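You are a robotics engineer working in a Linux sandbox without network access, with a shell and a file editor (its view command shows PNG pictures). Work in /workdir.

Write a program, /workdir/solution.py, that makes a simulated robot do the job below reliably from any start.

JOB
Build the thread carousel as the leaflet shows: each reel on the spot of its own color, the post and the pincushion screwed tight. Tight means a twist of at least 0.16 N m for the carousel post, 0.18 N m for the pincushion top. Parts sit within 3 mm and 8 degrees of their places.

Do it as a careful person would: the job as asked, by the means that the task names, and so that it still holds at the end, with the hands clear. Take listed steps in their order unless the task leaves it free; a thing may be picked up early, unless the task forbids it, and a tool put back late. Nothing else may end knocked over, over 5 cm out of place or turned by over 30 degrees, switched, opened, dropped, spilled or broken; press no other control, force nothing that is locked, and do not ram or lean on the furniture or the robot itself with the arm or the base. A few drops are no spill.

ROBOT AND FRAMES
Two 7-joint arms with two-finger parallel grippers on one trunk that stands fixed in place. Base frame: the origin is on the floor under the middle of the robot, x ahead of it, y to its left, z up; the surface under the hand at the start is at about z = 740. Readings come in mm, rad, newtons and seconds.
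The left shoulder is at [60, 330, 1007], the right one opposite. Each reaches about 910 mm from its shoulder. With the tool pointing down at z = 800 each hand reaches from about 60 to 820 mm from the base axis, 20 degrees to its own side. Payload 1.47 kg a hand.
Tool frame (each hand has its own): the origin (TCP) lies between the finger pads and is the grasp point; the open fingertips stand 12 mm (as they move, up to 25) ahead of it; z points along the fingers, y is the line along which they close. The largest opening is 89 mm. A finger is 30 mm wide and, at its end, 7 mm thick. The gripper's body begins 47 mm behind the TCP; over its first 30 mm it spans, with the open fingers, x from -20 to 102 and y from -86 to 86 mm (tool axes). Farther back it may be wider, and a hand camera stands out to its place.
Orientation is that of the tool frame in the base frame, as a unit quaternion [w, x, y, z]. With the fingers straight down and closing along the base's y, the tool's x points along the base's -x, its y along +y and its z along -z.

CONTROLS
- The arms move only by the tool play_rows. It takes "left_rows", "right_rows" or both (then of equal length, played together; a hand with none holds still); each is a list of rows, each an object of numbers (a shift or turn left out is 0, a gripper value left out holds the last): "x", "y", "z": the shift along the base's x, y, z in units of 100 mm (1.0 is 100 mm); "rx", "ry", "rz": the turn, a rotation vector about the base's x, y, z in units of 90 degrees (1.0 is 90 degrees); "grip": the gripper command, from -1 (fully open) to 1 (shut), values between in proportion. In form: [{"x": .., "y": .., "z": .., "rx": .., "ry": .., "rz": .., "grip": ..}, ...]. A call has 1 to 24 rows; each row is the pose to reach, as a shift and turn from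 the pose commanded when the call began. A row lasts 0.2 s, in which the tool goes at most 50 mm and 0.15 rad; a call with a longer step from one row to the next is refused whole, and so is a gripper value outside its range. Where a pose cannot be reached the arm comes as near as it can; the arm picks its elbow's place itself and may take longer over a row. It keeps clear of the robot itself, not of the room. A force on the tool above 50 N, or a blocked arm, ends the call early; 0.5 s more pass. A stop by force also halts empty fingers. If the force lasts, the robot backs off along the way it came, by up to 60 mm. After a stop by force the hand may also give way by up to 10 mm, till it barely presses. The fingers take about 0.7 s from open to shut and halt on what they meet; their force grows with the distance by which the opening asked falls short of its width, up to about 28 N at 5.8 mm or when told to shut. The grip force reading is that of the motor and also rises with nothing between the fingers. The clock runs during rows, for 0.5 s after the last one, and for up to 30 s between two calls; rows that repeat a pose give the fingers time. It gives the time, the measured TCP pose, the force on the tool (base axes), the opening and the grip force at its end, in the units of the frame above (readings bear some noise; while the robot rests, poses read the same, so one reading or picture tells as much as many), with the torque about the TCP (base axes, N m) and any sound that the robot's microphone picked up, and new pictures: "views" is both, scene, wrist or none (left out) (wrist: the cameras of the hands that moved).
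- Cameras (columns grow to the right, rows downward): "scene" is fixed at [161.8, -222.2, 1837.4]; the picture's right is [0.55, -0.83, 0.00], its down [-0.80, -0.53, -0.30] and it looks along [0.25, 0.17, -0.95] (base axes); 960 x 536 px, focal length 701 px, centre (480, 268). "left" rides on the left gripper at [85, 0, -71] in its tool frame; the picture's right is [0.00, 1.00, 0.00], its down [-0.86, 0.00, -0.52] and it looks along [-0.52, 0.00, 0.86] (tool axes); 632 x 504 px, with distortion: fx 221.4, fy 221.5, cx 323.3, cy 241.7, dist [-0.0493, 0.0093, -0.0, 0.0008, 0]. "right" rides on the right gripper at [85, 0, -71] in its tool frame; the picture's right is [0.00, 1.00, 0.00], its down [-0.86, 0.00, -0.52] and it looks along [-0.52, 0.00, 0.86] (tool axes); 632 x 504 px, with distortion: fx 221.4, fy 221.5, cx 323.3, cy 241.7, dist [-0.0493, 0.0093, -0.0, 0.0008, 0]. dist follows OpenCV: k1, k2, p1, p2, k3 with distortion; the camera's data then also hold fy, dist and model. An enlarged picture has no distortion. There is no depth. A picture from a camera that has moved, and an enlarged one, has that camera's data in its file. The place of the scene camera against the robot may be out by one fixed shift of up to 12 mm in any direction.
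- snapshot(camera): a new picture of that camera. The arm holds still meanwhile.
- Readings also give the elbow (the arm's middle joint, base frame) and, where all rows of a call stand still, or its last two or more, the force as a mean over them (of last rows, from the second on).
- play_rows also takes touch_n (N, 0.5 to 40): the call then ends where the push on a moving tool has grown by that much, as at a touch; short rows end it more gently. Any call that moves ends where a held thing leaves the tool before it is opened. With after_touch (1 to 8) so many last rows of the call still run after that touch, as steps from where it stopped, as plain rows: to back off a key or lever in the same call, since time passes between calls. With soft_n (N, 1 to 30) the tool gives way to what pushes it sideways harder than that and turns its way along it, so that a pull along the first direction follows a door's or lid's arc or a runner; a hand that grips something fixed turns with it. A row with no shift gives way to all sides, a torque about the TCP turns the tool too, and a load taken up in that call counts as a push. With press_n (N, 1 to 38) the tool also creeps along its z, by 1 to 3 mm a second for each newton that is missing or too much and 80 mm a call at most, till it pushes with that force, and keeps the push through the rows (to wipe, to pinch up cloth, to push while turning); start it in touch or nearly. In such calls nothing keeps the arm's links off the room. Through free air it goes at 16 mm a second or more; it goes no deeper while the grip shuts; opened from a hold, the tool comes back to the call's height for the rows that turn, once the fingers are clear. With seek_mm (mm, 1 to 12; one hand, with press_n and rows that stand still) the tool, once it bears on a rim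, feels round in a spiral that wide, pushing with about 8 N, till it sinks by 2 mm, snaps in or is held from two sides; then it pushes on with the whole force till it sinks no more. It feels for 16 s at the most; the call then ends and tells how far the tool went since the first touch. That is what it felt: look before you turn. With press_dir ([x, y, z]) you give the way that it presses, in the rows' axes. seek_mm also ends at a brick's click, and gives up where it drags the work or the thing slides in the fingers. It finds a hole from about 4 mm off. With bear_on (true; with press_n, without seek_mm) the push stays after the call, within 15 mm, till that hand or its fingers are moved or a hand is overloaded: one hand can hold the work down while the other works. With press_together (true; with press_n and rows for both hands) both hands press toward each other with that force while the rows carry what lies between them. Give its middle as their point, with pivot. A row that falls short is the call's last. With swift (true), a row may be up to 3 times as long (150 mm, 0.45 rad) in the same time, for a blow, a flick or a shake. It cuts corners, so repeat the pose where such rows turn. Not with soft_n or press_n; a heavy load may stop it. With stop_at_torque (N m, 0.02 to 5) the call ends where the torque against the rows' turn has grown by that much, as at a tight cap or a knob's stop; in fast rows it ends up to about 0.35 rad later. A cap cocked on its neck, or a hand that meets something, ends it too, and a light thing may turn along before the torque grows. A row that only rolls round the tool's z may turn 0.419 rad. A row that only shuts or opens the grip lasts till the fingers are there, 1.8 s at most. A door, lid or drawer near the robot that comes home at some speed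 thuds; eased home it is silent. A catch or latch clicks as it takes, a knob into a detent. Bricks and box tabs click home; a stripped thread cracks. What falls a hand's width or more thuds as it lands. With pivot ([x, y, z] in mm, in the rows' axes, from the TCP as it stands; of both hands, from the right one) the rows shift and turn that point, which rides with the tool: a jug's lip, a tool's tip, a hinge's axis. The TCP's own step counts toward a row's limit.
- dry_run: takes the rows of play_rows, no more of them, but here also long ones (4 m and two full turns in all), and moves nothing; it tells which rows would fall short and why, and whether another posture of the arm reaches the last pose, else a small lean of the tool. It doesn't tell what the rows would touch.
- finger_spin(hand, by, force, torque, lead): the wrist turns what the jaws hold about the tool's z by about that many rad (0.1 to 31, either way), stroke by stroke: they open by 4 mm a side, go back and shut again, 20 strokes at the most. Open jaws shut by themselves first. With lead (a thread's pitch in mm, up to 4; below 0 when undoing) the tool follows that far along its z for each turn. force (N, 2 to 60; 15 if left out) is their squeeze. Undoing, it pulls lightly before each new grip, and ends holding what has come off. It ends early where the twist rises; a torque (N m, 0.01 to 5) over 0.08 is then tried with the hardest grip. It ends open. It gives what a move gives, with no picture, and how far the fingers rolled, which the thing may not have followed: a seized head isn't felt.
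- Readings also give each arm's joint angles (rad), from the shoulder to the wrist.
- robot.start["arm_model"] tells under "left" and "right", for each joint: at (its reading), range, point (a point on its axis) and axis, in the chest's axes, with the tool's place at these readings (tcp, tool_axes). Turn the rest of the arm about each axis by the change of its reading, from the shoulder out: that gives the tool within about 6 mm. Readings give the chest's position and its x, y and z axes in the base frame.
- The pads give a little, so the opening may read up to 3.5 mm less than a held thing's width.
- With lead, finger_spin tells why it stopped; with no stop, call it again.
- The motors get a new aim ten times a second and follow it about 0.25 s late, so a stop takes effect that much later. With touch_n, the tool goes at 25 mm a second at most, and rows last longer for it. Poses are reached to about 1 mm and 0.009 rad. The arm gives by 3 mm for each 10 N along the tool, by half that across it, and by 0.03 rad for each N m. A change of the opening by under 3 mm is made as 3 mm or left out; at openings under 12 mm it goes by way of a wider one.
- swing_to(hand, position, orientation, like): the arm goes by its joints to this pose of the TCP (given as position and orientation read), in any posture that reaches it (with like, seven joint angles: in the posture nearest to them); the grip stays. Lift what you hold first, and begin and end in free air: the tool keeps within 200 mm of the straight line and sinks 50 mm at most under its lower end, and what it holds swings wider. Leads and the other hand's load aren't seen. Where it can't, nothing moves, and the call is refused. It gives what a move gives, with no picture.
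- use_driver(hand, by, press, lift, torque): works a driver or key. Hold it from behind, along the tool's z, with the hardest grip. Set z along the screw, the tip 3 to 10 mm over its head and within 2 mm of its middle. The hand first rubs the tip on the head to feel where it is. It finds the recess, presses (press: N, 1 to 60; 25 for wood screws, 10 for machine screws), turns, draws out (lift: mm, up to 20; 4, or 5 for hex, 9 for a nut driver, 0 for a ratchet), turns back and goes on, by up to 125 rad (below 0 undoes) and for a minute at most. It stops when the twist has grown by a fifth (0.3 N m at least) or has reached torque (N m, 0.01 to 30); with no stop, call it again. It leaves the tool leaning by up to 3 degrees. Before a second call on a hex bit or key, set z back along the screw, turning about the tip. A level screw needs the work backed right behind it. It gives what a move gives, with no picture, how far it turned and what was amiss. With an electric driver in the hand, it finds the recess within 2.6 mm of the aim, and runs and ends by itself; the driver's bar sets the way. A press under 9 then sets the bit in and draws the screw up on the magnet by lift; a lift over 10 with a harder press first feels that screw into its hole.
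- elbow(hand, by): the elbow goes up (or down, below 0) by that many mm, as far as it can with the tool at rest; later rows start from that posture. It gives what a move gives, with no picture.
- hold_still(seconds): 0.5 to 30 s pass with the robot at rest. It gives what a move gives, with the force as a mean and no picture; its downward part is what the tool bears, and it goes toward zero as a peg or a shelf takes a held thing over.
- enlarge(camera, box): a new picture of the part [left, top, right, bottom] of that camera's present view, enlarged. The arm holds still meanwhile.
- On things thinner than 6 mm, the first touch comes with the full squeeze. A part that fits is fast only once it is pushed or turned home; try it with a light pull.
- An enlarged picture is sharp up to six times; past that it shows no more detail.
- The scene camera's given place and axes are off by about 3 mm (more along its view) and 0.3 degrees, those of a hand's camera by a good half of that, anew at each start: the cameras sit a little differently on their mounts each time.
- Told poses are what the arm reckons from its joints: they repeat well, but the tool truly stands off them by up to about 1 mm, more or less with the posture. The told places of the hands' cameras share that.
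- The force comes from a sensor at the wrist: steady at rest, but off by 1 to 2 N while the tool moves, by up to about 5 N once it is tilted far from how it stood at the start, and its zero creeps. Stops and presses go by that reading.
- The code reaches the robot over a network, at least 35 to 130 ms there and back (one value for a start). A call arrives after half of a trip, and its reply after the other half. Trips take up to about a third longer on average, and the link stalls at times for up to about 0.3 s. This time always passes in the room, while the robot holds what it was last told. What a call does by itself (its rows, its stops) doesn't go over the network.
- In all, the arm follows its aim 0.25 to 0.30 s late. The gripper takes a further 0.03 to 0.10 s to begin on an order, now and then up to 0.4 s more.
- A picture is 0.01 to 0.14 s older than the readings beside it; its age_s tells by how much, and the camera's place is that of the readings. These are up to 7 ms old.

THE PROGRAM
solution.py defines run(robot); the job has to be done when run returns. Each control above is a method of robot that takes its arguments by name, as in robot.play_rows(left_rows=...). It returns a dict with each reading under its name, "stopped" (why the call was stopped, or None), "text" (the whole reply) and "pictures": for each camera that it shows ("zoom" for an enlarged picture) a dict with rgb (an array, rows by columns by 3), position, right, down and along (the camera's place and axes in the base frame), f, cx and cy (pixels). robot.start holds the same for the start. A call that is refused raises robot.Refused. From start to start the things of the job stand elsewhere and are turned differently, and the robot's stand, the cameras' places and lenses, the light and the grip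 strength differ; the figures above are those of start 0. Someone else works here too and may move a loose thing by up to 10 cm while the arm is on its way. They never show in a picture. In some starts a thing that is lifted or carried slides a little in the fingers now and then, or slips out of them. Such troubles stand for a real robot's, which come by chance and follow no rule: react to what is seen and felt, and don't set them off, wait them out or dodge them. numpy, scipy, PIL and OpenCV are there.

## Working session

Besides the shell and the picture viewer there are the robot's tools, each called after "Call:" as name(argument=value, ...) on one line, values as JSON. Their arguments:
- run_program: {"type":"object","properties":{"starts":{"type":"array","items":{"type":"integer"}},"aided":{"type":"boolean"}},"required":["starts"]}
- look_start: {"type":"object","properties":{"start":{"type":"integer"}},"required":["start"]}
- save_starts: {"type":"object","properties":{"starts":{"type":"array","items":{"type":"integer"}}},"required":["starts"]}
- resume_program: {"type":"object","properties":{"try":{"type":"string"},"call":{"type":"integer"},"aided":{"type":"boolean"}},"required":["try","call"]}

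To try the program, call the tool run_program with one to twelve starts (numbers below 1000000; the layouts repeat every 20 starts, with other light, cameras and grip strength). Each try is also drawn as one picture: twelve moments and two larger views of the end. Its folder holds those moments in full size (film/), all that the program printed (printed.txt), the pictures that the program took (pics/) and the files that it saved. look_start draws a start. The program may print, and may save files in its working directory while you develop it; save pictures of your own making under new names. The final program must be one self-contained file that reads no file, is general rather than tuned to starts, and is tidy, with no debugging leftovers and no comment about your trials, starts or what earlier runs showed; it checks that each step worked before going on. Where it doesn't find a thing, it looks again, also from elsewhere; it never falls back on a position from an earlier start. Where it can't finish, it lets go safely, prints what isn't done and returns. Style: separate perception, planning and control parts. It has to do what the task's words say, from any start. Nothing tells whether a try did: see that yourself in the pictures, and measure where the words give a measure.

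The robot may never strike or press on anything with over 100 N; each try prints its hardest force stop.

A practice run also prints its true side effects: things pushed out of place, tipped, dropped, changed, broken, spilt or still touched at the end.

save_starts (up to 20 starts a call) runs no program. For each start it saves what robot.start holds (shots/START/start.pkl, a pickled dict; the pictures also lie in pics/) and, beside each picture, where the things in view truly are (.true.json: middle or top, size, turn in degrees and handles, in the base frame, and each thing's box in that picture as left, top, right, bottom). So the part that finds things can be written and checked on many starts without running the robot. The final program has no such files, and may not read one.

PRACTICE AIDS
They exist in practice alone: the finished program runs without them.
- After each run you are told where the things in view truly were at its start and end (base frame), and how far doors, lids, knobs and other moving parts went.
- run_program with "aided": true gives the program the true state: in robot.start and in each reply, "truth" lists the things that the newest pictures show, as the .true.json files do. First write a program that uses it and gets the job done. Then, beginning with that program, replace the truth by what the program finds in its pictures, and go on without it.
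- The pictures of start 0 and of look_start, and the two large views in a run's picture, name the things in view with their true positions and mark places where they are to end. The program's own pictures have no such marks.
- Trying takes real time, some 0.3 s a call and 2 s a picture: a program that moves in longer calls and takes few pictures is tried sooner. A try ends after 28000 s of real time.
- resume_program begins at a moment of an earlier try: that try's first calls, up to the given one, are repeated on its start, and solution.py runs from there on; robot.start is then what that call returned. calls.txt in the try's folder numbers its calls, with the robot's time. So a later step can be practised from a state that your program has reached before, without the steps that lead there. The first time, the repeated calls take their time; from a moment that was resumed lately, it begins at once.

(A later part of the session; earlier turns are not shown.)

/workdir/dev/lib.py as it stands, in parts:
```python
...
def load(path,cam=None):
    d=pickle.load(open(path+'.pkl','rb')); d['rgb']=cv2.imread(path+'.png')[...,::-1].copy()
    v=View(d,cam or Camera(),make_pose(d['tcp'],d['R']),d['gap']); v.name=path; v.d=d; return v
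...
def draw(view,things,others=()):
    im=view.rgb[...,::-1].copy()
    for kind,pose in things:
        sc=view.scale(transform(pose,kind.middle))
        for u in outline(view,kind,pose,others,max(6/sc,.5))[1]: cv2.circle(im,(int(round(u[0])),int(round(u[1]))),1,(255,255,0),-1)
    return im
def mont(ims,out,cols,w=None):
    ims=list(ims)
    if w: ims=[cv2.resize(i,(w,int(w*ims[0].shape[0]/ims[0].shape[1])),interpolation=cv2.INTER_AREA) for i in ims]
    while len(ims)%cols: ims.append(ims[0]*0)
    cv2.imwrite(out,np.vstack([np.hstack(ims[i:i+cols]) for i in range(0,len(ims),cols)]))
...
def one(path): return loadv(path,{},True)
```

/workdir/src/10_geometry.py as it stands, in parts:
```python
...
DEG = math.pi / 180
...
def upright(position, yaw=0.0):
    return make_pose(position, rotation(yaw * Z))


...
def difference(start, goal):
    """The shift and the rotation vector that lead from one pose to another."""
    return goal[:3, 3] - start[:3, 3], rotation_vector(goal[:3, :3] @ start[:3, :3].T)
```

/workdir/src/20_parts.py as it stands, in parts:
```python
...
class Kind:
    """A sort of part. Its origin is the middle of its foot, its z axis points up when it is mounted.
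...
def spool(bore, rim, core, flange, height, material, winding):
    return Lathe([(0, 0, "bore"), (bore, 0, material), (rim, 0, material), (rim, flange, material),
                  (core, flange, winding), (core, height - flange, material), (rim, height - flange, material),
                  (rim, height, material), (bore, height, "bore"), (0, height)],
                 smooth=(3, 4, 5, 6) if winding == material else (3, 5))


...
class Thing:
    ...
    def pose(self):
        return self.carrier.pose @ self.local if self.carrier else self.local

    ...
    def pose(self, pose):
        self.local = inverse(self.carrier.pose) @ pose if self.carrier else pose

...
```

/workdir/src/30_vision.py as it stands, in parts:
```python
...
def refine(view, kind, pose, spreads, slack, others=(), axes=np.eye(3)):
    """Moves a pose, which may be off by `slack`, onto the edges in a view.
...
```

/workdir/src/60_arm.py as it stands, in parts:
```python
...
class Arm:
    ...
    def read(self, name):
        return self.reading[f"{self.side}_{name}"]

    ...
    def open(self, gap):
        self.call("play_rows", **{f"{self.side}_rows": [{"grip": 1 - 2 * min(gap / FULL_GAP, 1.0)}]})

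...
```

```bash
cd /workdir; grep -v '^ *$' runs/014_start0/printed.txt | cut -c1-260; echo ------; grep -v '^ *$' runs/014_start1/printed.txt | cut -c1-200
```

```text
stock [] [675.14 -42.49 740.  ] 207.08216156182664
[('base', [424.0, -52.0], 0.7), ('upper tier', [458.0, -277.0], 0.88), ('post', [571.0, -413.0], 0.62), ('pincushion', [454.0, 346.0], 0.75), ('tape measure', [527.0, -526.0], 0.67), ('ribbon roll', [413.0, -527.0], 0.84), ('blue reel', [417.0, 110.0], 0.88), 
calibrated right [ 1.11 -2.49 -0.99] [ 0.07 -0.02 -0.02] [425.52 -49.87 739.65] 0.12984891359374093
calibrated left [-1.51  0.54  1.33] [-0.06 -0.01  0.02] [425.32 -50.46 740.13] 0.11392075897848318
STEP 0 post t=91.2
 stand up post right 45 0 51 [ 570. -420.  740.]
  settle post v030 [ 645.52 -438.88  759.84] [ 0.73  4.06 -0.12] 0.2 0.58 0.48
  grip 26.0 28.1 [0.9, 0.0, 1.2] [-0.187, 0.422, 0.028, 2.206, -2.578, 0.309, 2.747] 0.32
  held loose v031 [ 0.38  0.33 -0.08] [-0.01  1.63  0.06] 0.77 0.41
  held firm v031 [0.19 0.32 0.13] [-0.   -0.07  0.04] 0.66 0.41
   ! 117.0 {'stopped in row 6 (right hand)': "the force on the tool changed by as much as was asked; the commanded pose now lies on the row's line, as far along as the tool got"}
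  down [ 570.06 -420.41  739.61] stopped in row 6 (right hand): the force on the tool changed by as much as was asked; the commanded pose now lies on the row's line, as far along as the tool got
ding and not any(self.engage(hand).stand_up(part) for hand in hands):
                                 ~~~^^^^^^^^^^^^^^^^^^^^^^^^^^^^^^^^^^^^^^^^^^^^^^^^^^^^
  File "solution.py", line 1520, in <genexpr>
    if not part.standing and not any(self.engage(hand).stand_up(part) for hand in hands):
                                     ~~~~~~~~~~~~~~~~~~~~~~~~~~^^^^^^
  File "solution.py", line 1336, in stand_up
    self.set_down(goal)
    ~~~~~~~~~~~~~^^^^^^
  File "solution.py", line 1371, in set_down
    self.let_go(pose)
    ~~~~~~~~~~~^^^^^^
  File "solution.py", line 1363, in let_go
    self.arm.move(shifted(self.arm.aim, max(rise, HOVER) * Z))
    ~~~~~~~~~~~~~^^^^^^^^^^^^^^^^^^^^^^^^^^^^^^^^^^^^^^^^^^^^^
  File "solution.py", line 1182, in move
    raise Trouble(f"the {self.side} hand fell short by {np.linalg.norm(shift):.0f} mm")
<run_path>.Trouble: the right hand fell short by 21 mm
------
stock [] [634.54 -42.82 740.  ] 206.6434814815413
[('base', [425.0, 2.0], 0.69), ('upper tier', [441.0, -229.0], 0.85), ('post', [428.0, -411.0], 0.63), ('pincushion', [607.0, 241.0], 0.61), ('tape measure', [708.0, -315.0], 0.7), ('ribbon roll', [25
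calibrated right [-0.74 -1.89 -1.58] [0.   0.1  0.03] [425.23  -0.21 739.73] 0.12059730068825202
calibrated left [-1.28 -1.49 -2.33] [-0.15  0.06  0.03] [425.26   0.55 739.97] 0.1865478530688366
STEP 0 post t=87.1
 stand up post right 45 0 51 [ 435. -435.  740.]
  settle post v030 [ 507.21 -402.12  759.85] [ 0.05  1.93 -0.11] -0.1 0.66 0.68
  grip 26.1 25.7 [-0.1, -0.1, 0.0] [0.19, 0.634, -0.672, 2.848, -0.637, -1.175, 0.243] -0.46
  held loose v031 [ 0.41 -0.37 -0.24] [ 0.04  1.22 -0.26] 0.78 0.46
  held firm v031 [ 0.32 -0.38  0.13] [ 0.   -0.07 -0.3 ] 0.80 0.47
   ! 111.5 {'stopped in row 6 (right hand)': "the force on the tool changed by as much as was asked; the commanded pose now lies on the row's line, as far along as the tool got"}
  down [ 434.95 -434.82  739.34] stopped in row 6 (right hand): the force on the tool changed by as much as was asked; the commanded pose now lies on the row's line, as far along as the tool got
 pick post right 180 0 36
  settle post v032 [ 435.74 -434.7   739.9 ] [ 0.74  0.3  -0.1 ] 0.0 0.78 0.79
  grip 8.2 26.3 [-0.1, -0.1, 0.1] [0.951, -0.384, -1.19, 2.438, -0.456, 0.909, 0.086] -0.27
  held loose v033 [-0.91  0.23  1.69] [-0.12 -0.1   0.  ] 0.72 0.47
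  held firm v033 [-0.2   0.12  0.02] [ 0.06 -0.11  0.  ] 0.66 0.46
  settle base v034 [425.37  -0.13 739.73] [ 0.11 -0.71 -0.27] -0.1 0.96 0.55
  above [ 0.43 -0.59 17.85] [1.41, 0.155, -0.705, 2.023, 0.117, 1.005, -0.389] -0.3
   ! 134.3 {'stopped in row 2 (right hand)': "the force on the tool changed by as much as was asked; the commanded pose now lies on the row's line, as far along as the tool got"}
  in [0.04 0.4  5.44] [-0.1, -0.4, 0.2] 7.4 stopped in row 2 (right hand): the force on the tool changed by as muc
  stroke [425.1, 0.4, 910.4] 7.4 [-1.0, 2.3, 0.1] [0.05, 0.0, -0.01] 2.087 
  stroke [425.0, 0.2, 910.6] 8.2 [-1.9, 2.2, 0.1] [0.0, -0.01, 0.0] 2.082 
  stroke [425.1, -0.2, 909.4] 7.4 [-3.2, -1.5, 1.0] [-0.03, 0.01, 0.04] 2.089 
  stroke [425.1, 0.4, 908.4] 8.2 [-1.5, 2.4, -0.1] [-0.03, 0.0, 0.01] 2.084 
  stroke [425.2, 0.2, 907.1] 8.2 [-2.6, 0.6, -0.1] [0.03, 0.02, 0.03] 2.101 
  stroke [425.2, -0.7, 907.1] 8.2 [-2.2, -1.6, 4.0] [-0.03, 0.01, 0.05] 2.094 
  settle post v035 [425.24  -0.37 763.72] [-0.13 -0.25 -0.01] 0.0 0.80 0.42
  twists [0.   0.09 0.15 0.18 0.21 0.19 0.25 0.27] []
STEP 1 blue reel t=209.3
 pick blue reel left 60 0 54
  settle blue reel v036 [341.45 304.49 739.75] [ 0.59 -0.83 -0.25] 0.0 0.95 0.93
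  grip 31.2 25.9 [0.3, 0.0, 0.3] [1.204, -0.602, -1.3, 2.836, -0.951, 0.737, -1.33] -2.0
  held loose v037 [-0.51 -0.15 -0.27] [ 0.03 -0.06  0.  ] 0.93 0.55
  held firm v037 [-0.6  -0.15 -0.14] [ 0.03  0.   -0.01] 0.93 0.55
  settle base v038 [425.55   0.42 740.18] [0.18 0.54 0.18] 0.1 0.95 0.53
  above [-0.18  0.71 39.92] [1.511, 0.44, -0.995, 2.061, 0.476, 0.888, -1.471] -1.13
  in [ 0.18 -0.26  0.02] [0.6, -0.7, 0.9] 30.8 
  settle blue reel v039 [478.    52.94 764.15] [ 0.15  0.17 -0.02] -0.1 0.98 0.80
STEP 2 teal reel t=233.6
 pick teal reel left 96 0 54
  settle teal reel v040 [262.66 213.29 739.57] [ 0.77 -1.18 -0.43] -0.0 0.96 0.93
  grip 31.6 26.0 [-0.1, 0.2, 0.0] [1.218, -0.6, -0.941, 3.018, -0.812, 0.682, -0.407] -0.95
  held loose v041 [-0.05 -0.51 -0.  ] [ 0.07 -0.04 -0.  ] 0.93 0.64
  held firm v041 [-0.04 -0.5  -0.  ] [ 0.05 -0.03 -0.01] 0.92 0.64
  settle base v042 [425.29   0.59 740.21] [-0.26  0.18  0.21] -0.0 0.86 0.52
  above [ 0.87  0.17 40.06] [1.321, 0.522, -0.773, 1.859, 0.443, 0.941, -0.335] -0.04
  in [0.07 0.37 0.16] [-0.2, -0.1, -0.2] 31.6 
  settle teal reel v043 [498.98   0.46 764.2 ] [-0.31 -0.15 -0.02] -0.0 0.96 0.92
STEP 3 green reel t=257.3
 pick green reel left 156 0 54
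  settle green reel v044 [384.04 218.75 739.7 ] [ 0.65 -0.93 -0.3 ] 0.0 0.93 0.93
  grip 31.2 25.8 [0.3, 0.2, 0.1] [1.534, -0.105, -1.239, 2.7, -0.22, 0.487, 0.073] -0.09
  held loose v045 [-0.14 -0.09 -0.16] [-0.05 -0.08  0.  ] 0.91 0.57
  held firm v045 [-0.19 -0.09 -0.08] [-0.04 -0.05  0.02] 0.92 0.57
  settle base v046 [425.45   0.51 740.04] [ 0.16 -0.09  0.04] 0.0 0.85 0.51
  above [ 0.49 -0.05 40.23] [1.408, 0.592, -0.791, 1.777, 0.496, 0.983, -0.883] -0.56
  in [-0.31 -0.25 -0.27] [-0.1, 0.2, -0.1] 31.2 
  settle green reel v047 [477.66 -51.86 764.04] [-0.14 -0.06 -0.02] 0.1 0.95 0.84
STEP 4 yellow reel t=281.6
 pick yellow reel left 132 -14 54
  settle yellow reel v048 [251.79 299.32 739.64] [ 0.34 -0.64 -0.36] 0.0 0.94 0.96
  grip 32.0 26.2 [0.0, 0.5, 0.0] [1.19, -0.705, -1.065, 2.944, -0.86, 1.061, 0.093] -0.53
  held loose v049 [ 0.07  0.59 -0.47] [-0.05  0.03  0.08] 0.95 0.78
  held firm v049 [-0.12  0.59 -0.24] [-0.01  0.07  0.29] 0.95 0.77
  settle base v050 [425.25   0.68 740.17] [-0.2   0.17  0.17] 0.0 0.87 0.53
  above [ 0.01 -0.24 40.34] [1.593, 0.576, -0.784, 1.792, 0.19, 1.005, -1.37] -1.2
  in [-0.09 -0.24 -0.16] [0.0, 0.2, 0.3] 32.0 
  settle yellow reel v051 [424.91 -73.86 764.15] [-0.39 -0.54 -0.02] 0.0 0.95 0.85
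STEP 5 orange reel t=307.6
 pick orange reel left 84 0 54
  settle orange reel v052 [322.98 186.68 739.58] [ 1.01 -1.34 -0.42] 0.0 0.91 0.95
  grip 31.2 25.9 [0.2, 0.1, -0.1] [1.59, -0.414, -1.239, 2.812, -0.733, 0.597, -0.654] -1.18
  held loose v053 [ 0.29  0.03 -0.4 ] [ 0.37  0.21 -0.  ] 0.92 0.60
  held firm v053 [ 0.12  0.08 -0.22] [0.27 0.21 0.04] 0.92 0.60
  settle base v054 [425.52   0.64 740.04] [ 0.28 -0.04  0.04] -0.0 0.85 0.47
  above [ 0.25 -0.19 39.75] [2.92, -0.579, -1.927, 2.072, -0.677, 0.965, -1.63] -2.1
  in [-0.06  0.11 -0.55] [0.2, 0.4, 0.4] 31.2 
  settle orange reel v055 [372.92 -51.42 764.04] [-0.29  0.27 -0.01] 0.0 0.96 0.78
STEP 6 red reel t=332.1
 posture [2.899, -0.588, -1.897, 2.065, -0.684, 0.988, -1.616]
 pick red reel left 48 0 54
  settle red reel v056 [476.56 185.72 739.76] [ 0.03 -1.28 -0.24] 0.0 0.94 0.94
  grip 31.2 25.7 [-0.3, 0.3, 0.0] [-0.01, 0.237, 0.335, 2.353, -0.147, 0.571, -1.868] -1.97
  held loose v057 [ 0.06 -0.63  0.19] [-0.15 -0.04  0.  ] 0.92 0.39
  held firm v057 [ 0.13 -0.64  0.08] [-0.11 -0.05 -0.  ] 0.91 0.39
  settle base v058 [425.46   0.58 739.9 ] [-0.06 -0.06 -0.1 ] 0.0 0.95 0.67
  above [ 0.01  0.52 39.68] [0.182, 0.094, 0.668, 2.32, -0.084, 0.752, 0.225] 0.16
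   ! 359.7 {'stopped in row 2 (left hand)': "the force on the tool changed by as much as was asked; the commanded pose now lies on the row's line, as far along as the tool got"}
  in [ 0.41 -0.18 -0.32] [-0.1, 0.5, 0.6] 31.2 stopped in row 2 (left hand): the force on the tool changed by as much
  settle red reel v059 [351.58   0.12 763.88] [ 0.13 -0.45 -0.03] -0.0 0.96 0.64
STEP 7 pink reel t=361.9
 pick pink reel left 132 0 54
  settle pink reel v060 [582.36  92.97 739.66] [ 1.31 -1.33 -0.34] -0.0 0.96 0.92
  grip 32.0 25.7 [0.0, 0.1, 0.0] [0.028, 0.63, 0.456, 1.784, -0.363, 0.813, -0.183] -0.42
  held loose v061 [-0.52 -0.01 -0.01] [-0.01  0.03  0.  ] 0.87 0.70
  held firm v061 [-0.52 -0.01 -0.01] [-0.01  0.02  0.01] 0.87 0.70
  settle base v062 [425.43   0.56 739.99] [-0.03 -0.02 -0.01] 0.0 0.97 0.67
  above [-0.48 -0.62 40.48] [-0.023, 0.01, 0.749, 2.396, -0.007, 0.737, -0.785] -0.79
  in [-0.08 -0.52 -0.52] [0.2, 0.3, 0.1] 31.6 
  settle pink reel v063 [372.92  52.21 763.96] [-0.12 -0.62 -0.02] 0.0 0.96 0.78
STEP 8 purple reel t=385.5
 pick purple reel left 132 0 54
  settle purple reel v064 [454.03 326.02 739.74] [ 0.2  -0.84 -0.26] -0.0 0.93 0.93
  grip 31.2 26.5 [0.2, 0.1, -0.5] [-0.382, 0.112, 0.384, 2.522, -0.087, 0.522, -0.759] -0.82
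  held loose v065 [ 0.2  -0.45 -0.34] [ 0.08 -0.16 -0.  ] 0.88 0.54
  held firm v065 [ 0.09 -0.44 -0.16] [ 0.06 -0.08 -0.04] 0.88 0.54
  settle base v066 [425.21   0.51 740.05] [-0.22 -0.06  0.05] -0.0 0.76 0.56
  above [-0.67  0.33 40.25] [-0.361, 0.162, 0.979, 2.293, -0.188, 0.77, 1.326] 1.19
  in [-0.35 -0.16 -0.25] [0.3, 0.5, -0.4] 31.2 
  settle purple reel v067 [425.61  74.53 764.02] [ 0.46  0.02 -0.02] -0.0 0.94 0.74
STEP 9 upper tier t=409.4
 pick upper tier right 312 0 52
  settle upper tier v068 [ 440.26 -226.69  739.57] [-0.45  2.76 -0.43] 0.1 0.87 0.80
  grip 28.9 25.9 [-0.2, 0.1, 0.2] [2.047, -0.592, -1.845, 2.461, -0.923, 0.735, -1.377] -2.04
  held loose v069 [0.82 0.24 0.3 ] [ 0.11  0.02 -0.08] 0.88 0.76
  held firm v069 [0.87 0.24 0.19] [ 0.08  0.05 -0.08] 0.86 0.76
  settle base v070 [424.76   0.16 739.69] [-0.45 -0.35 -0.31] -0.1 0.94 0.72
  settle post v071 [424.8    0.16 763.69] [ 0.17  0.24 -0.  ] -0.0 0.82 0.80
  above [ 0.06 -0.03 77.99] [2.567, -0.531, -1.618, 1.93, -0.562, 1.236, -1.744] -2.16
  in [-0.43  0.73 -0.5 ] [0.1, -0.2, -0.4] 28.9 
  settle upper tier v072 [424.82   0.64 849.67] [ 0.03  0.48 -0.02] 0.0 0.63 0.85
STEP 10 black bobbin t=436.3
 posture [2.621, -0.555, -1.709, 2.007, -0.621, 1.129, -1.709]
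 pick black bobbin right 288 0 43
  settle black bobbin v073 [ 405.61 -351.44  739.86] [-0.6   2.48 -0.14] -0.0 0.93 0.94
  grip 20.7 26.0 [0.1, 0.0, 0.0] [-0.215, 0.04, 0.15, 2.698, -0.009, 0.403, -1.944] -1.95
  held loose v074 [-0.46  0.29 -0.08] [ 0.16  0.11 -0.  ] 0.75 0.82
  held firm v074 [-0.52  0.31 -0.03] [0.05 0.04 0.02] 0.74 0.82
  settle base v075 [425.36  -0.04 739.85] [ 0.61 -0.21 -0.15] 0.0 0.83 0.41
  settle upper tier v076 [425.12   0.73 849.84] [-0.31  0.29 -0.01] 0.0 0.56 0.90
  above [ 0.09  0.02 18.14] [0.23, 0.222, 0.63, 2.012, -0.162, 0.955, -1.778] -1.89
  in [-0.63 -0.08 -0.26] [0.1, -0.3, 0.1] 20.7 
  settle black bobbin v077 [401.02  40.09 856.83] [-1.64  0.36 -0.01] 0.0 0.83 0.82
STEP 11 black bobbin t=463.8
 pick black bobbin right 324 0 43
  settle black bobbin v078 [ 299.27 -197.43  739.75] [ 0.18 -2.38 -0.25] -0.0 0.89 0.90
  grip 19.9 25.4 [0.0, -0.3, 0.1] [0.103, -0.19, 0.468, 2.939, 0.234, 0.384, -2.162] -2.0
  held loose v079 [-0.14 -0.18 -0.15] [0.03 0.05 0.  ] 0.82 0.73
  held firm v079 [-0.21 -0.18 -0.08] [0.02 0.01 0.01] 0.80 0.73
  settle base v080 [425.34  -0.41 739.86] [-0.02 -0.37 -0.14] -0.1 0.96 0.75
  settle upper tier v081 [425.04   0.38 849.84] [-0.05  0.02 -0.01] 0.1 0.43 0.85
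  above [ 0.09  0.01 18.47] [0.106, 0.143, 0.555, 2.086, -0.091, 0.935, -2.007] -2.08
  in [-0.01 -0.59 -0.13] [0.1, -0.3, 0.0] 19.9 
  settle black bobbin v082 [446.98 -38.09 856.84] [-0.54  0.51 -0.02] -0.0 0.84 0.73
STEP 12 white bobbin t=483.5
 pick white bobbin right 300 0 43
  settle white bobbin v083 [ 543.3  -342.64  740.09] [-0.01  2.71  0.09] 0.0 0.86 0.77
  grip 20.7 26.3 [0.1, -0.2, -0.1] [-0.213, 0.384, 0.185, 2.19, -0.129, 0.576, -2.03] -2.12
  held loose v084 [0.53 0.3  0.3 ] [ 0.02  0.08 -0.  ] 0.81 0.44
  held firm v084 [0.68 0.3  0.15] [-0.    0.08  0.01] 0.80 0.44
  settle base v085 [425.25   0.1  739.81] [-0.09  0.51 -0.19] 0.1 0.88 0.44
  settle upper tier v086 [424.9    0.81 849.79] [-0.05 -0.09 -0.01] -0.1 0.55 0.86
  above [ 0.28 -0.29 17.55] [0.222, 0.332, 0.597, 1.876, -0.222, 1.0, -1.182] -1.33
  in [-0.02  0.01 -0.45] [0.1, -0.3, 0.0] 20.7 
  settle white bobbin v087 [447.15  39.81 856.78] [-0.26  0.03 -0.02] -0.0 0.90 0.78
STEP 13 white bobbin t=506.7
 pick white bobbin right 240 0 43
  settle white bobbin v088 [ 502.72 -465.48  739.91] [-0.07  2.36 -0.09] -0.0 0.77 0.44
  grip 20.7 26.0 [0.0, -0.1, 0.1] [-0.374, 0.328, 0.075, 2.274, -0.047, 0.541, -1.307] -1.34
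  held loose v089 [-0.03  0.18  0.42] [ 0.04 -0.08 -0.  ] 0.80 0.39
  held firm v089 [0.23 0.18 0.16] [0.02 0.04 0.  ] 0.79 0.39
  settle base v090 [425.32  -0.58 739.79] [ 0.07 -0.69 -0.21] -0.1 0.98 0.66
  settle upper tier v091 [425.06   0.19 849.78] [ 0.1   0.07 -0.01] 0.1 0.45 0.87
  above [ 0.57 -0.09 18.66] [0.157, 0.012, 0.55, 2.227, -0.012, 0.901, -1.375] -1.38
  in [ 0.07 -0.69 -0.44] [0.0, -0.1, -0.1] 20.7 
  settle white bobbin v092 [402.3  -39.23 856.77] [-0.23 -0.48 -0.02] -0.0 0.81 0.73
STEP 14 thimble t=532.7
 pick thimble right 264 0 40
  settle thimble v093 [ 555.87 -236.72  739.94] [-0.28  2.07 -0.06] -0.0 0.87 0.97
  grip 18.7 26.0 [0.2, -0.3, 0.0] [-0.093, 0.443, 0.281, 2.1, -0.199, 0.627, -1.138] -1.28
  held loose v094 [-0.74  0.33  0.37] [-0.07  0.42  0.  ] 0.93 0.61
  held firm v094 [-0.56  0.33  0.1 ] [-0.02  0.13 -0.07] 0.95 0.61
  settle base v095 [425.5   -0.4  739.86] [ 0.18  0.18 -0.14] 0.1 0.99 0.62
  settle upper tier v096 [425.09   0.02 849.85] [-0.15 -0.35 -0.01] 0.2 0.43 0.86
  above [-0.01  0.15 18.08] [0.134, 0.293, 0.595, 1.911, -0.194, 0.995, -1.491] -1.63
  in [ 0.09  0.05 -0.52] [0.0, -0.3, -0.2] 18.7 
  settle thimble v097 [469.67   0.53 856.85] [-0.43  0.33 -0.01] -0.0 0.85 0.44
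STEP 15 thimble t=555.7
 pick thimble right 300 0 40
  settle thimble v098 [ 593.96 -120.76  739.88] [ 1.36 -2.22 -0.12] -0.0 0.90 0.90
  grip 18.7 25.8 [-0.2, -0.1, -0.1] [0.038, 0.646, 0.379, 1.787, -0.326, 0.771, -1.508] -1.72
  held loose v099 [ 0.86  0.19 -0.  ] [-0.1   0.08  0.  ] 0.92 0.75
  held firm v099 [ 0.85  0.17 -0.  ] [-0.04  0.03  0.  ] 0.93 0.75
  settle base v100 [425.22  -0.31 739.87] [-0.28  0.09 -0.13] -0.1 0.85 0.43
  settle upper tier v101 [424.73  -0.01 849.86] [-0.09 -0.12 -0.01] 0.0 0.57 0.87
  above [-0.76  0.16 17.51] [0.129, 0.049, 0.679, 2.185, -0.04, 0.918, -1.688] -1.72
  in [ 0.02  0.24 -0.39] [0.0, -0.3, 0.1] 18.7 
  settle thimble v102 [379.26   0.17 856.87] [-0.47  0.35 -0.01] -0.0 0.78 0.65
STEP 16 ribbon roll t=578.8
 pick ribbon roll right 228 -14 74
  settle ribbon roll v103 [ 250.49 -329.92  739.32] [-0.47  1.92 -0.68] 0.0 0.70 0.89
  grip 49.5 25.3 [0.0, -0.1, 0.2] [-0.342, -0.449, 0.635, 3.051, 0.192, 0.672, -0.784] -0.65
  held loose v104 [-4.3   0.28  3.8 ] [-0.11 -3.58  0.14] 0.68 0.68
  held firm v104 [-0.84  0.27  0.01] [-0.04  0.07  1.74] 0.53 0.70
  settle base v105 [425.2   -0.42 739.88] [-0.02 -0.11 -0.12] 0.0 0.95 0.50
  settle post v106 [425.9    0.27 763.87] [ 0.66  0.69 -0.  ] 0.0 0.86 0.00
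Traceback (most recent call last):
  File "solution.py", line 1598, in run
    _run(robot)
    ~~~~^^^^^^^
  File "solution.py", line 1547, in run
    job.build()
    ~~~~~~~~~^^
  File "solution.py", line 1535, in build
    self.do(step)
    ~~~~~~~^^^^^^
  File "solution.py", line 1525, in do
    hand.mount(step)
    ~~~~~~~~~~^^^^^^
  File "solution.py", line 1407, in mount
    short = self.insert(step)
  File "solution.py", line 1394, in insert
    self.sight(carrier)
    ~~~~~~~~~~^^^^^^^^^
  File "solution.py", line 1379, in sight
    raise Trouble(f"the {carrier} is not where it should be")
<run_path>.Trouble: the post is not where it should be
```

View /workdir/runs/014_start1/film.png

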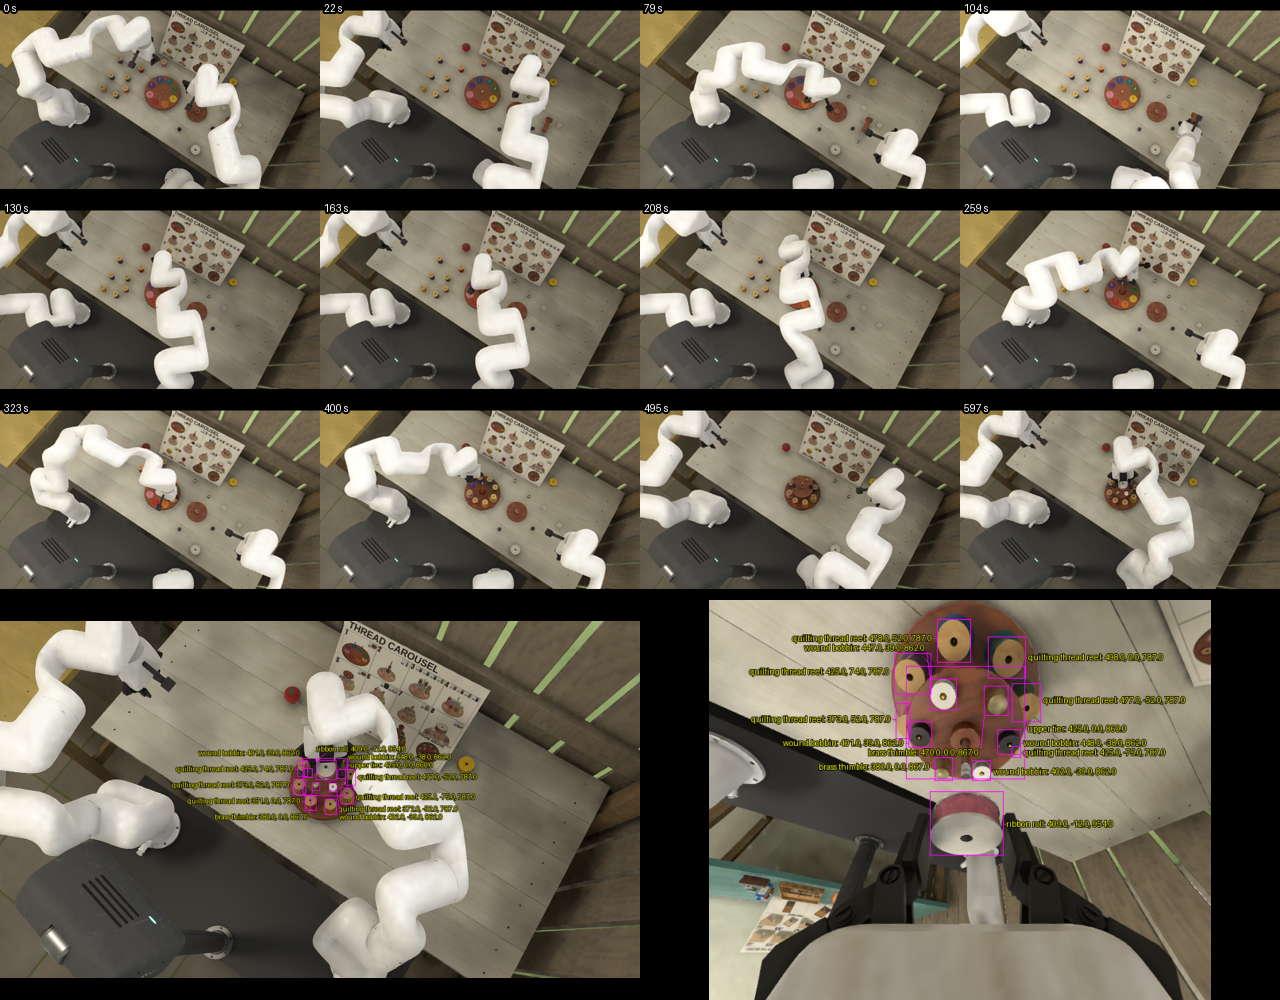

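```bash
cd /workdir; cat dev/lib.py; cat dev/mont.py; python - <<'E'
import pickle
d=pickle.load(open('shots/0/start.pkl','rb')) if __import__('os').path.exists('shots/0/start.pkl') else None
import pprint
pprint.pprint(d['arm_model'], width=200)
E
```

```text
import sys,pickle,glob,os,time,json
for f in sorted(glob.glob('/workdir/src/*.py')): exec(compile(open(f).read(),f,'exec'))
np.set_printoptions(precision=2,suppress=True,linewidth=180)
def load(path,cam=None):
    d=pickle.load(open(path+'.pkl','rb')); d['rgb']=cv2.imread(path+'.png')[...,::-1].copy()
    v=View(d,cam or Camera(),make_pose(d['tcp'],d['R']),d['gap']); v.name=path; v.d=d; return v
def truth(i):
    th={}
    for f in glob.glob(f'/workdir/shots/{i%20}/pics/*.true.json'):
        for t in json.load(open(f))['things']: th[(t['name'],tuple(t['centre']))]=t
    return list(th)
def draw(view,things,others=()):
    im=view.rgb[...,::-1].copy()
    for kind,pose in things:
        sc=view.scale(transform(pose,kind.middle))
        for u in outline(view,kind,pose,others,max(6/sc,.5))[1]: cv2.circle(im,(int(round(u[0])),int(round(u[1]))),1,(255,255,0),-1)
    return im
def mont(ims,out,cols,w=None):
    ims=list(ims)
    if w: ims=[cv2.resize(i,(w,int(w*ims[0].shape[0]/ims[0].shape[1])),interpolation=cv2.INTER_AREA) for i in ims]
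    while len(ims)%cols: ims.append(ims[0]*0)
    cv2.imwrite(out,np.vstack([np.hstack(ims[i:i+cols]) for i in range(0,len(ims),cols)]))
def tablecol(views):
    g=np.array([[x,y,740] for x in range(250,620,12) for y in range(-600,600,12)],float)
    return np.median(np.vstack([sample(v.rgb,v.project(g[v.frames(g)])) for v in views if v.frames(g).any()]),0)
def survey_views(run):
    out=[]
    for h in 'lr':
        cam=Camera(); vs=[load(f'{run}/s{h}{k}{ab}',cam) for k in range(3) for ab in 'ab']; cam.table_colour=tablecol(vs); out+=vs
    return out
def loadv(path,cams,use=False):
    d=pickle.load(open(path+'.pkl','rb')); d['rgb']=cv2.imread(path+'.jpg')[...,::-1].copy()
    cam=cams.setdefault(d['side'],Camera())
    if use: cam.correction=d['correction']; cam.table_colour=d['table']
    v=View(d,cam,make_pose(d['tcp'],d['R']),d['gap']); v.name=path; v.d=d; return v
def survey8(run,n=16):
    cams={}; vs=[loadv(f'{run}/v{k:03d}',cams) for k in range(n)]
    for c in cams.values(): c.table_colour=table_colour([v for v in vs if v.camera is c],740)
    return vs
def one(path): return loadv(path,{},True)
import sys
from PIL import Image, ImageDraw
import os
out=sys.argv[1]; cols=int(sys.argv[2]); w=int(sys.argv[3]); fs=sys.argv[4:]
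ims=[Image.open(f).convert('RGB') for f in fs]
h=max(int(i.height*w/i.width) for i in ims)
M=Image.new('RGB',(w*cols,h*((len(ims)+cols-1)//cols)))
for k,(f,i) in enumerate(zip(fs,ims)):
    i=i.resize((w,int(i.height*w/i.width)),Image.LANCZOS)
    ImageDraw.Draw(i).text((3,3),os.path.basename(f)[:-4],fill=(0,0,255))
    M.paste(i,((k%cols)*w,(k//cols)*h))
M.save(out)
{'left': {'at': [0.75311, -0.28972, -0.10821, 1.99561, -0.03124, 1.43396, -2.48744],
          'axis': [[0.0, 0.0, -1.0], [0.6839, 0.7295, 0.0], [0.2084, -0.1953, -0.9583], [0.6045, 0.796, -0.0308], [-0.7865, 0.6024, 0.1362], [0.6081, 0.7938, 0.0], [-0.0002, 0.0001, 1.0]],
          'point': [[60.0, 330.0, 0.0], [60.0, 330.0, 0.0], [-1.1, 387.2, 280.8], [39.3, 357.2, 295.7], [318.5, 146.3, 325.8], [318.5, 146.3, 325.8], [378.9, 100.1, 228.8]],
          'range': [[-3.05433, 3.05433], [-2.02458, 2.05949], [-3.05433, 3.05433], [-0.05236, 3.15905], [-3.05433, 3.05433], [-1.65806, 3.10669], [-3.05433, 3.05433]],
          'slides': [False, False, False, False, False, False, False],
          'tcp': [378.9, 100.1, 79.0],
          'tool_axes': [[-1.0, -0.0005, -0.0002], [-0.0005, 1.0, -0.0001], [0.0002, -0.0001, -1.0]]},
 'right': {'at': [1.22138, -0.48939, -0.92991, 2.17276, -0.40282, 1.298, -2.67576],
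           'axis': [[0.0, 0.0, 1.0], [-0.9396, 0.3423, 0.0], [-0.1609, -0.4417, 0.8826], [-0.3196, 0.8694, 0.3768], [0.8607, 0.4327, -0.2682], [-0.4493, 0.8934, -0.0009], [0.0016, -0.0002, -1.0]],
           'point': [[60.0, -330.0, 0.0], [60.0, -330.0, 0.0], [12.8, -459.4, 258.6], [61.9, -447.8, 273.4], [387.4, -318.1, 250.2], [387.4, -318.1, 250.2], [455.4, -284.0, 153.3]],
           'range': [[-3.05433, 3.05433], [-2.02458, 2.05949], [-3.05433, 3.05433], [-0.05236, 3.15905], [-3.05433, 3.05433], [-1.65806, 3.10669], [-3.05433, 3.05433]],
           'slides': [False, False, False, False, False, False, False],
           'tcp': [455.7, -284.0, 3.5],
           'tool_axes': [[-1.0, -0.0002, -0.0016], [-0.0002, 1.0, -0.0002], [0.0016, -0.0002, -1.0]]}}
```

```bash
cd /workdir; python dev/mont.py tmp/m.png 2 632 runs/014_start1/v103.jpg runs/014_start1/v104.jpg runs/014_start1/v106.jpg runs/014_start1/v101.jpg
```

```text
(no output)
```

View /workdir/tmp/m.png

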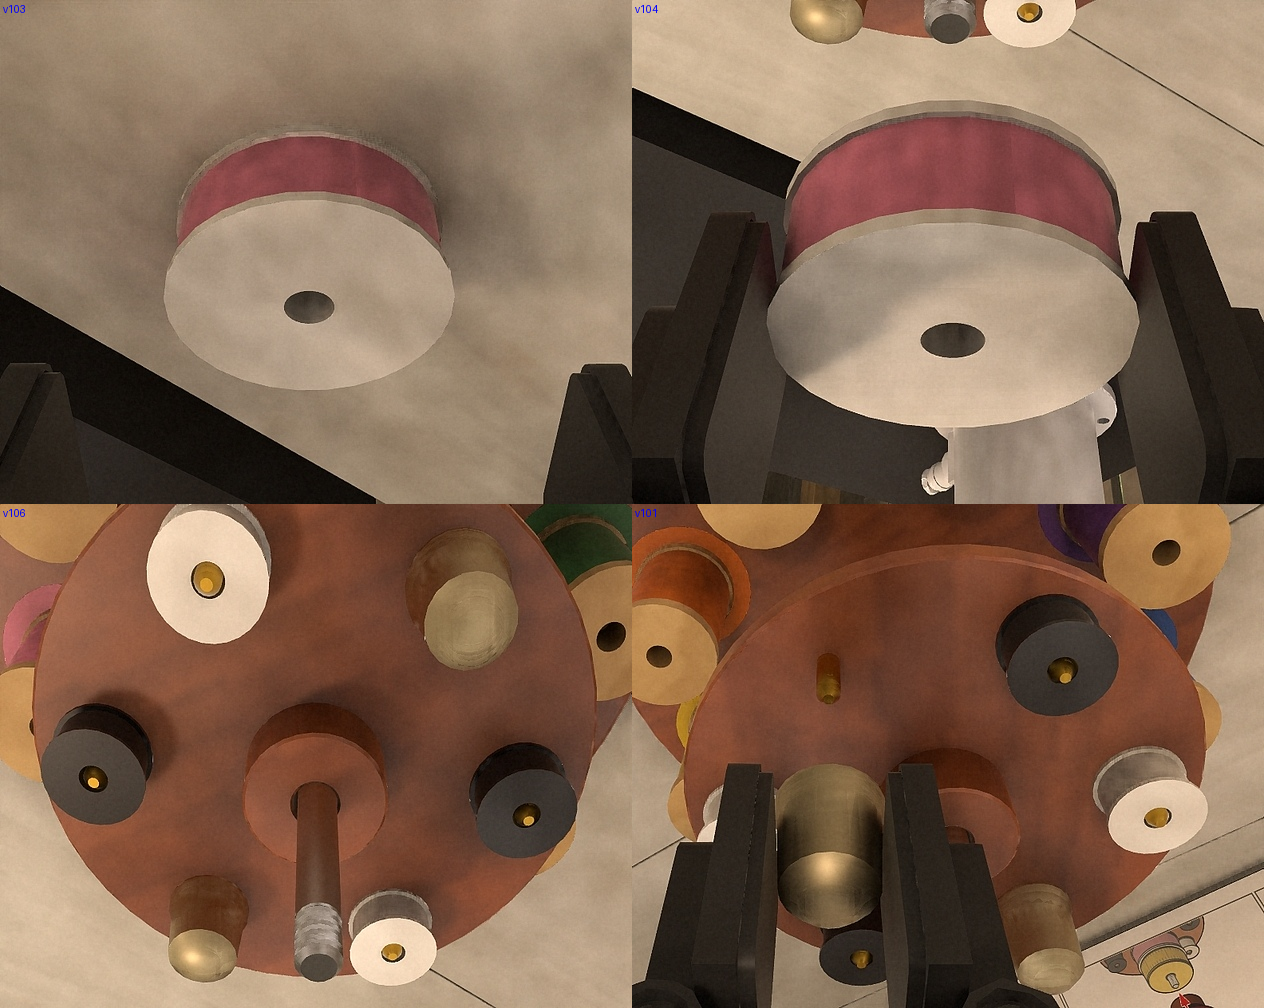

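```bash
cd /workdir; cat > dev/t_rib.py <<'E'
exec(open('/workdir/dev/lib.py').read())
v3,v4,v6=[one(f'runs/014_start1/v{k}') for k in (103,104,106)]
def pose_of(v,name): return [t[2] for t in v.d['things'] if t[0]==name][0]
p4=pose_of(v4,'ribbon roll')
ax=v4.tool[:3,:3]
ims=[]
for R,core,fl,H in [(26,25,1.5,20),(25.5,24.5,1.5,20),(25,24,1.5,20),(25,24.3,1.5,20),(25.8,24.8,1.5,20)]:
    K=Kind("r",[spool(4.55,R,core,fl,H,"white","ribbon")],marks=[])
    f=refine(v4,K,p4,(3,1,3,.02,.15,.05),4,(),ax); f=refine(v4,K,f.pose,(3,1,3,.02,.15,.05),1,(),ax)
    g=refine(v4,K,p4,(2,1,.15,.004,.004,.05),1.5,(),ax)
    h=refine(v3,K,upright([251,-330,740]),(3,3,3,.001,.001,.1),2); h=refine(v3,K,h.pose,(3,3,3,.001,.001,.1),1)
    print(R,core,difference(p4,f.pose)[0]@ax,difference(p4,f.pose)[1]@ax/DEG,round(f.edges,2),'firm',difference(p4,g.pose)[0]@ax,round(g.edges,2),'table',h.pose[:3,3],round(h.edges,2))
    if R in(26,25): ims+= [draw(v4,[(K,f.pose)]),draw(v3,[(K,h.pose)])]
mont(ims,'tmp/m.png',2,800)
E
python dev/t_rib.py; grep -h -A12 '"ribbon roll"' shots/1/pics/*scene*.true.json | tr -d ' \n' | cut -c1-400
```

```text
26 25 [-2.67  0.66  2.01] [ 0.59 -1.7  -0.82] 0.59 firm [-0.84  0.27  0.01] 0.53 table [ 250.33 -330.08  739.12] 0.71
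25.5 24.5 [-2.73  0.27  1.8 ] [-0.08 -2.01  0.11] 0.62 firm [-0.71 -0.21 -0.02] 0.6 table [ 251.81 -328.46  740.94] 0.66
25 24 [-0.7   0.25 -0.14] [-0.08 -1.87  0.11] 0.66 firm [-0.63  0.23 -0.07] 0.52 table [ 253.22 -326.91  742.72] 0.68
25 24.3 [-0.49  0.25 -0.32] [-0.11 -1.77  0.15] 0.63 firm [-0.06  0.01 -0.  ] 0.48 table [ 253.1  -327.    742.62] 0.67
25.8 24.8 [-1.97  0.65  1.28] [ 0.41 -1.54 -0.57] 0.59 firm [-0.75  0.15 -0.06] 0.48 table [ 250.89 -329.46  739.81] 0.7
{"time_s":0.0,"things":[{"name":"quiltingthreadreel","centre":[476.0,185.0,763.0],"size":[32.0,30.0,46.0],"yaw":-138.0,"tilt":0,"foot_top_z":[740.0,786.0],"box":[415,164,432,188]},{"name":"quiltingthreadreel","centre":[323.0,186.0,763.0],"size":[32.0,30.0,46.0],"yaw":-102.0,"tilt":0,"foot_top_z":[740.0,786.0],"box":[368,225,388,248]},{"name":"quiltingthreadreel","centre":[252.0,298.0,763.0],"size"
```

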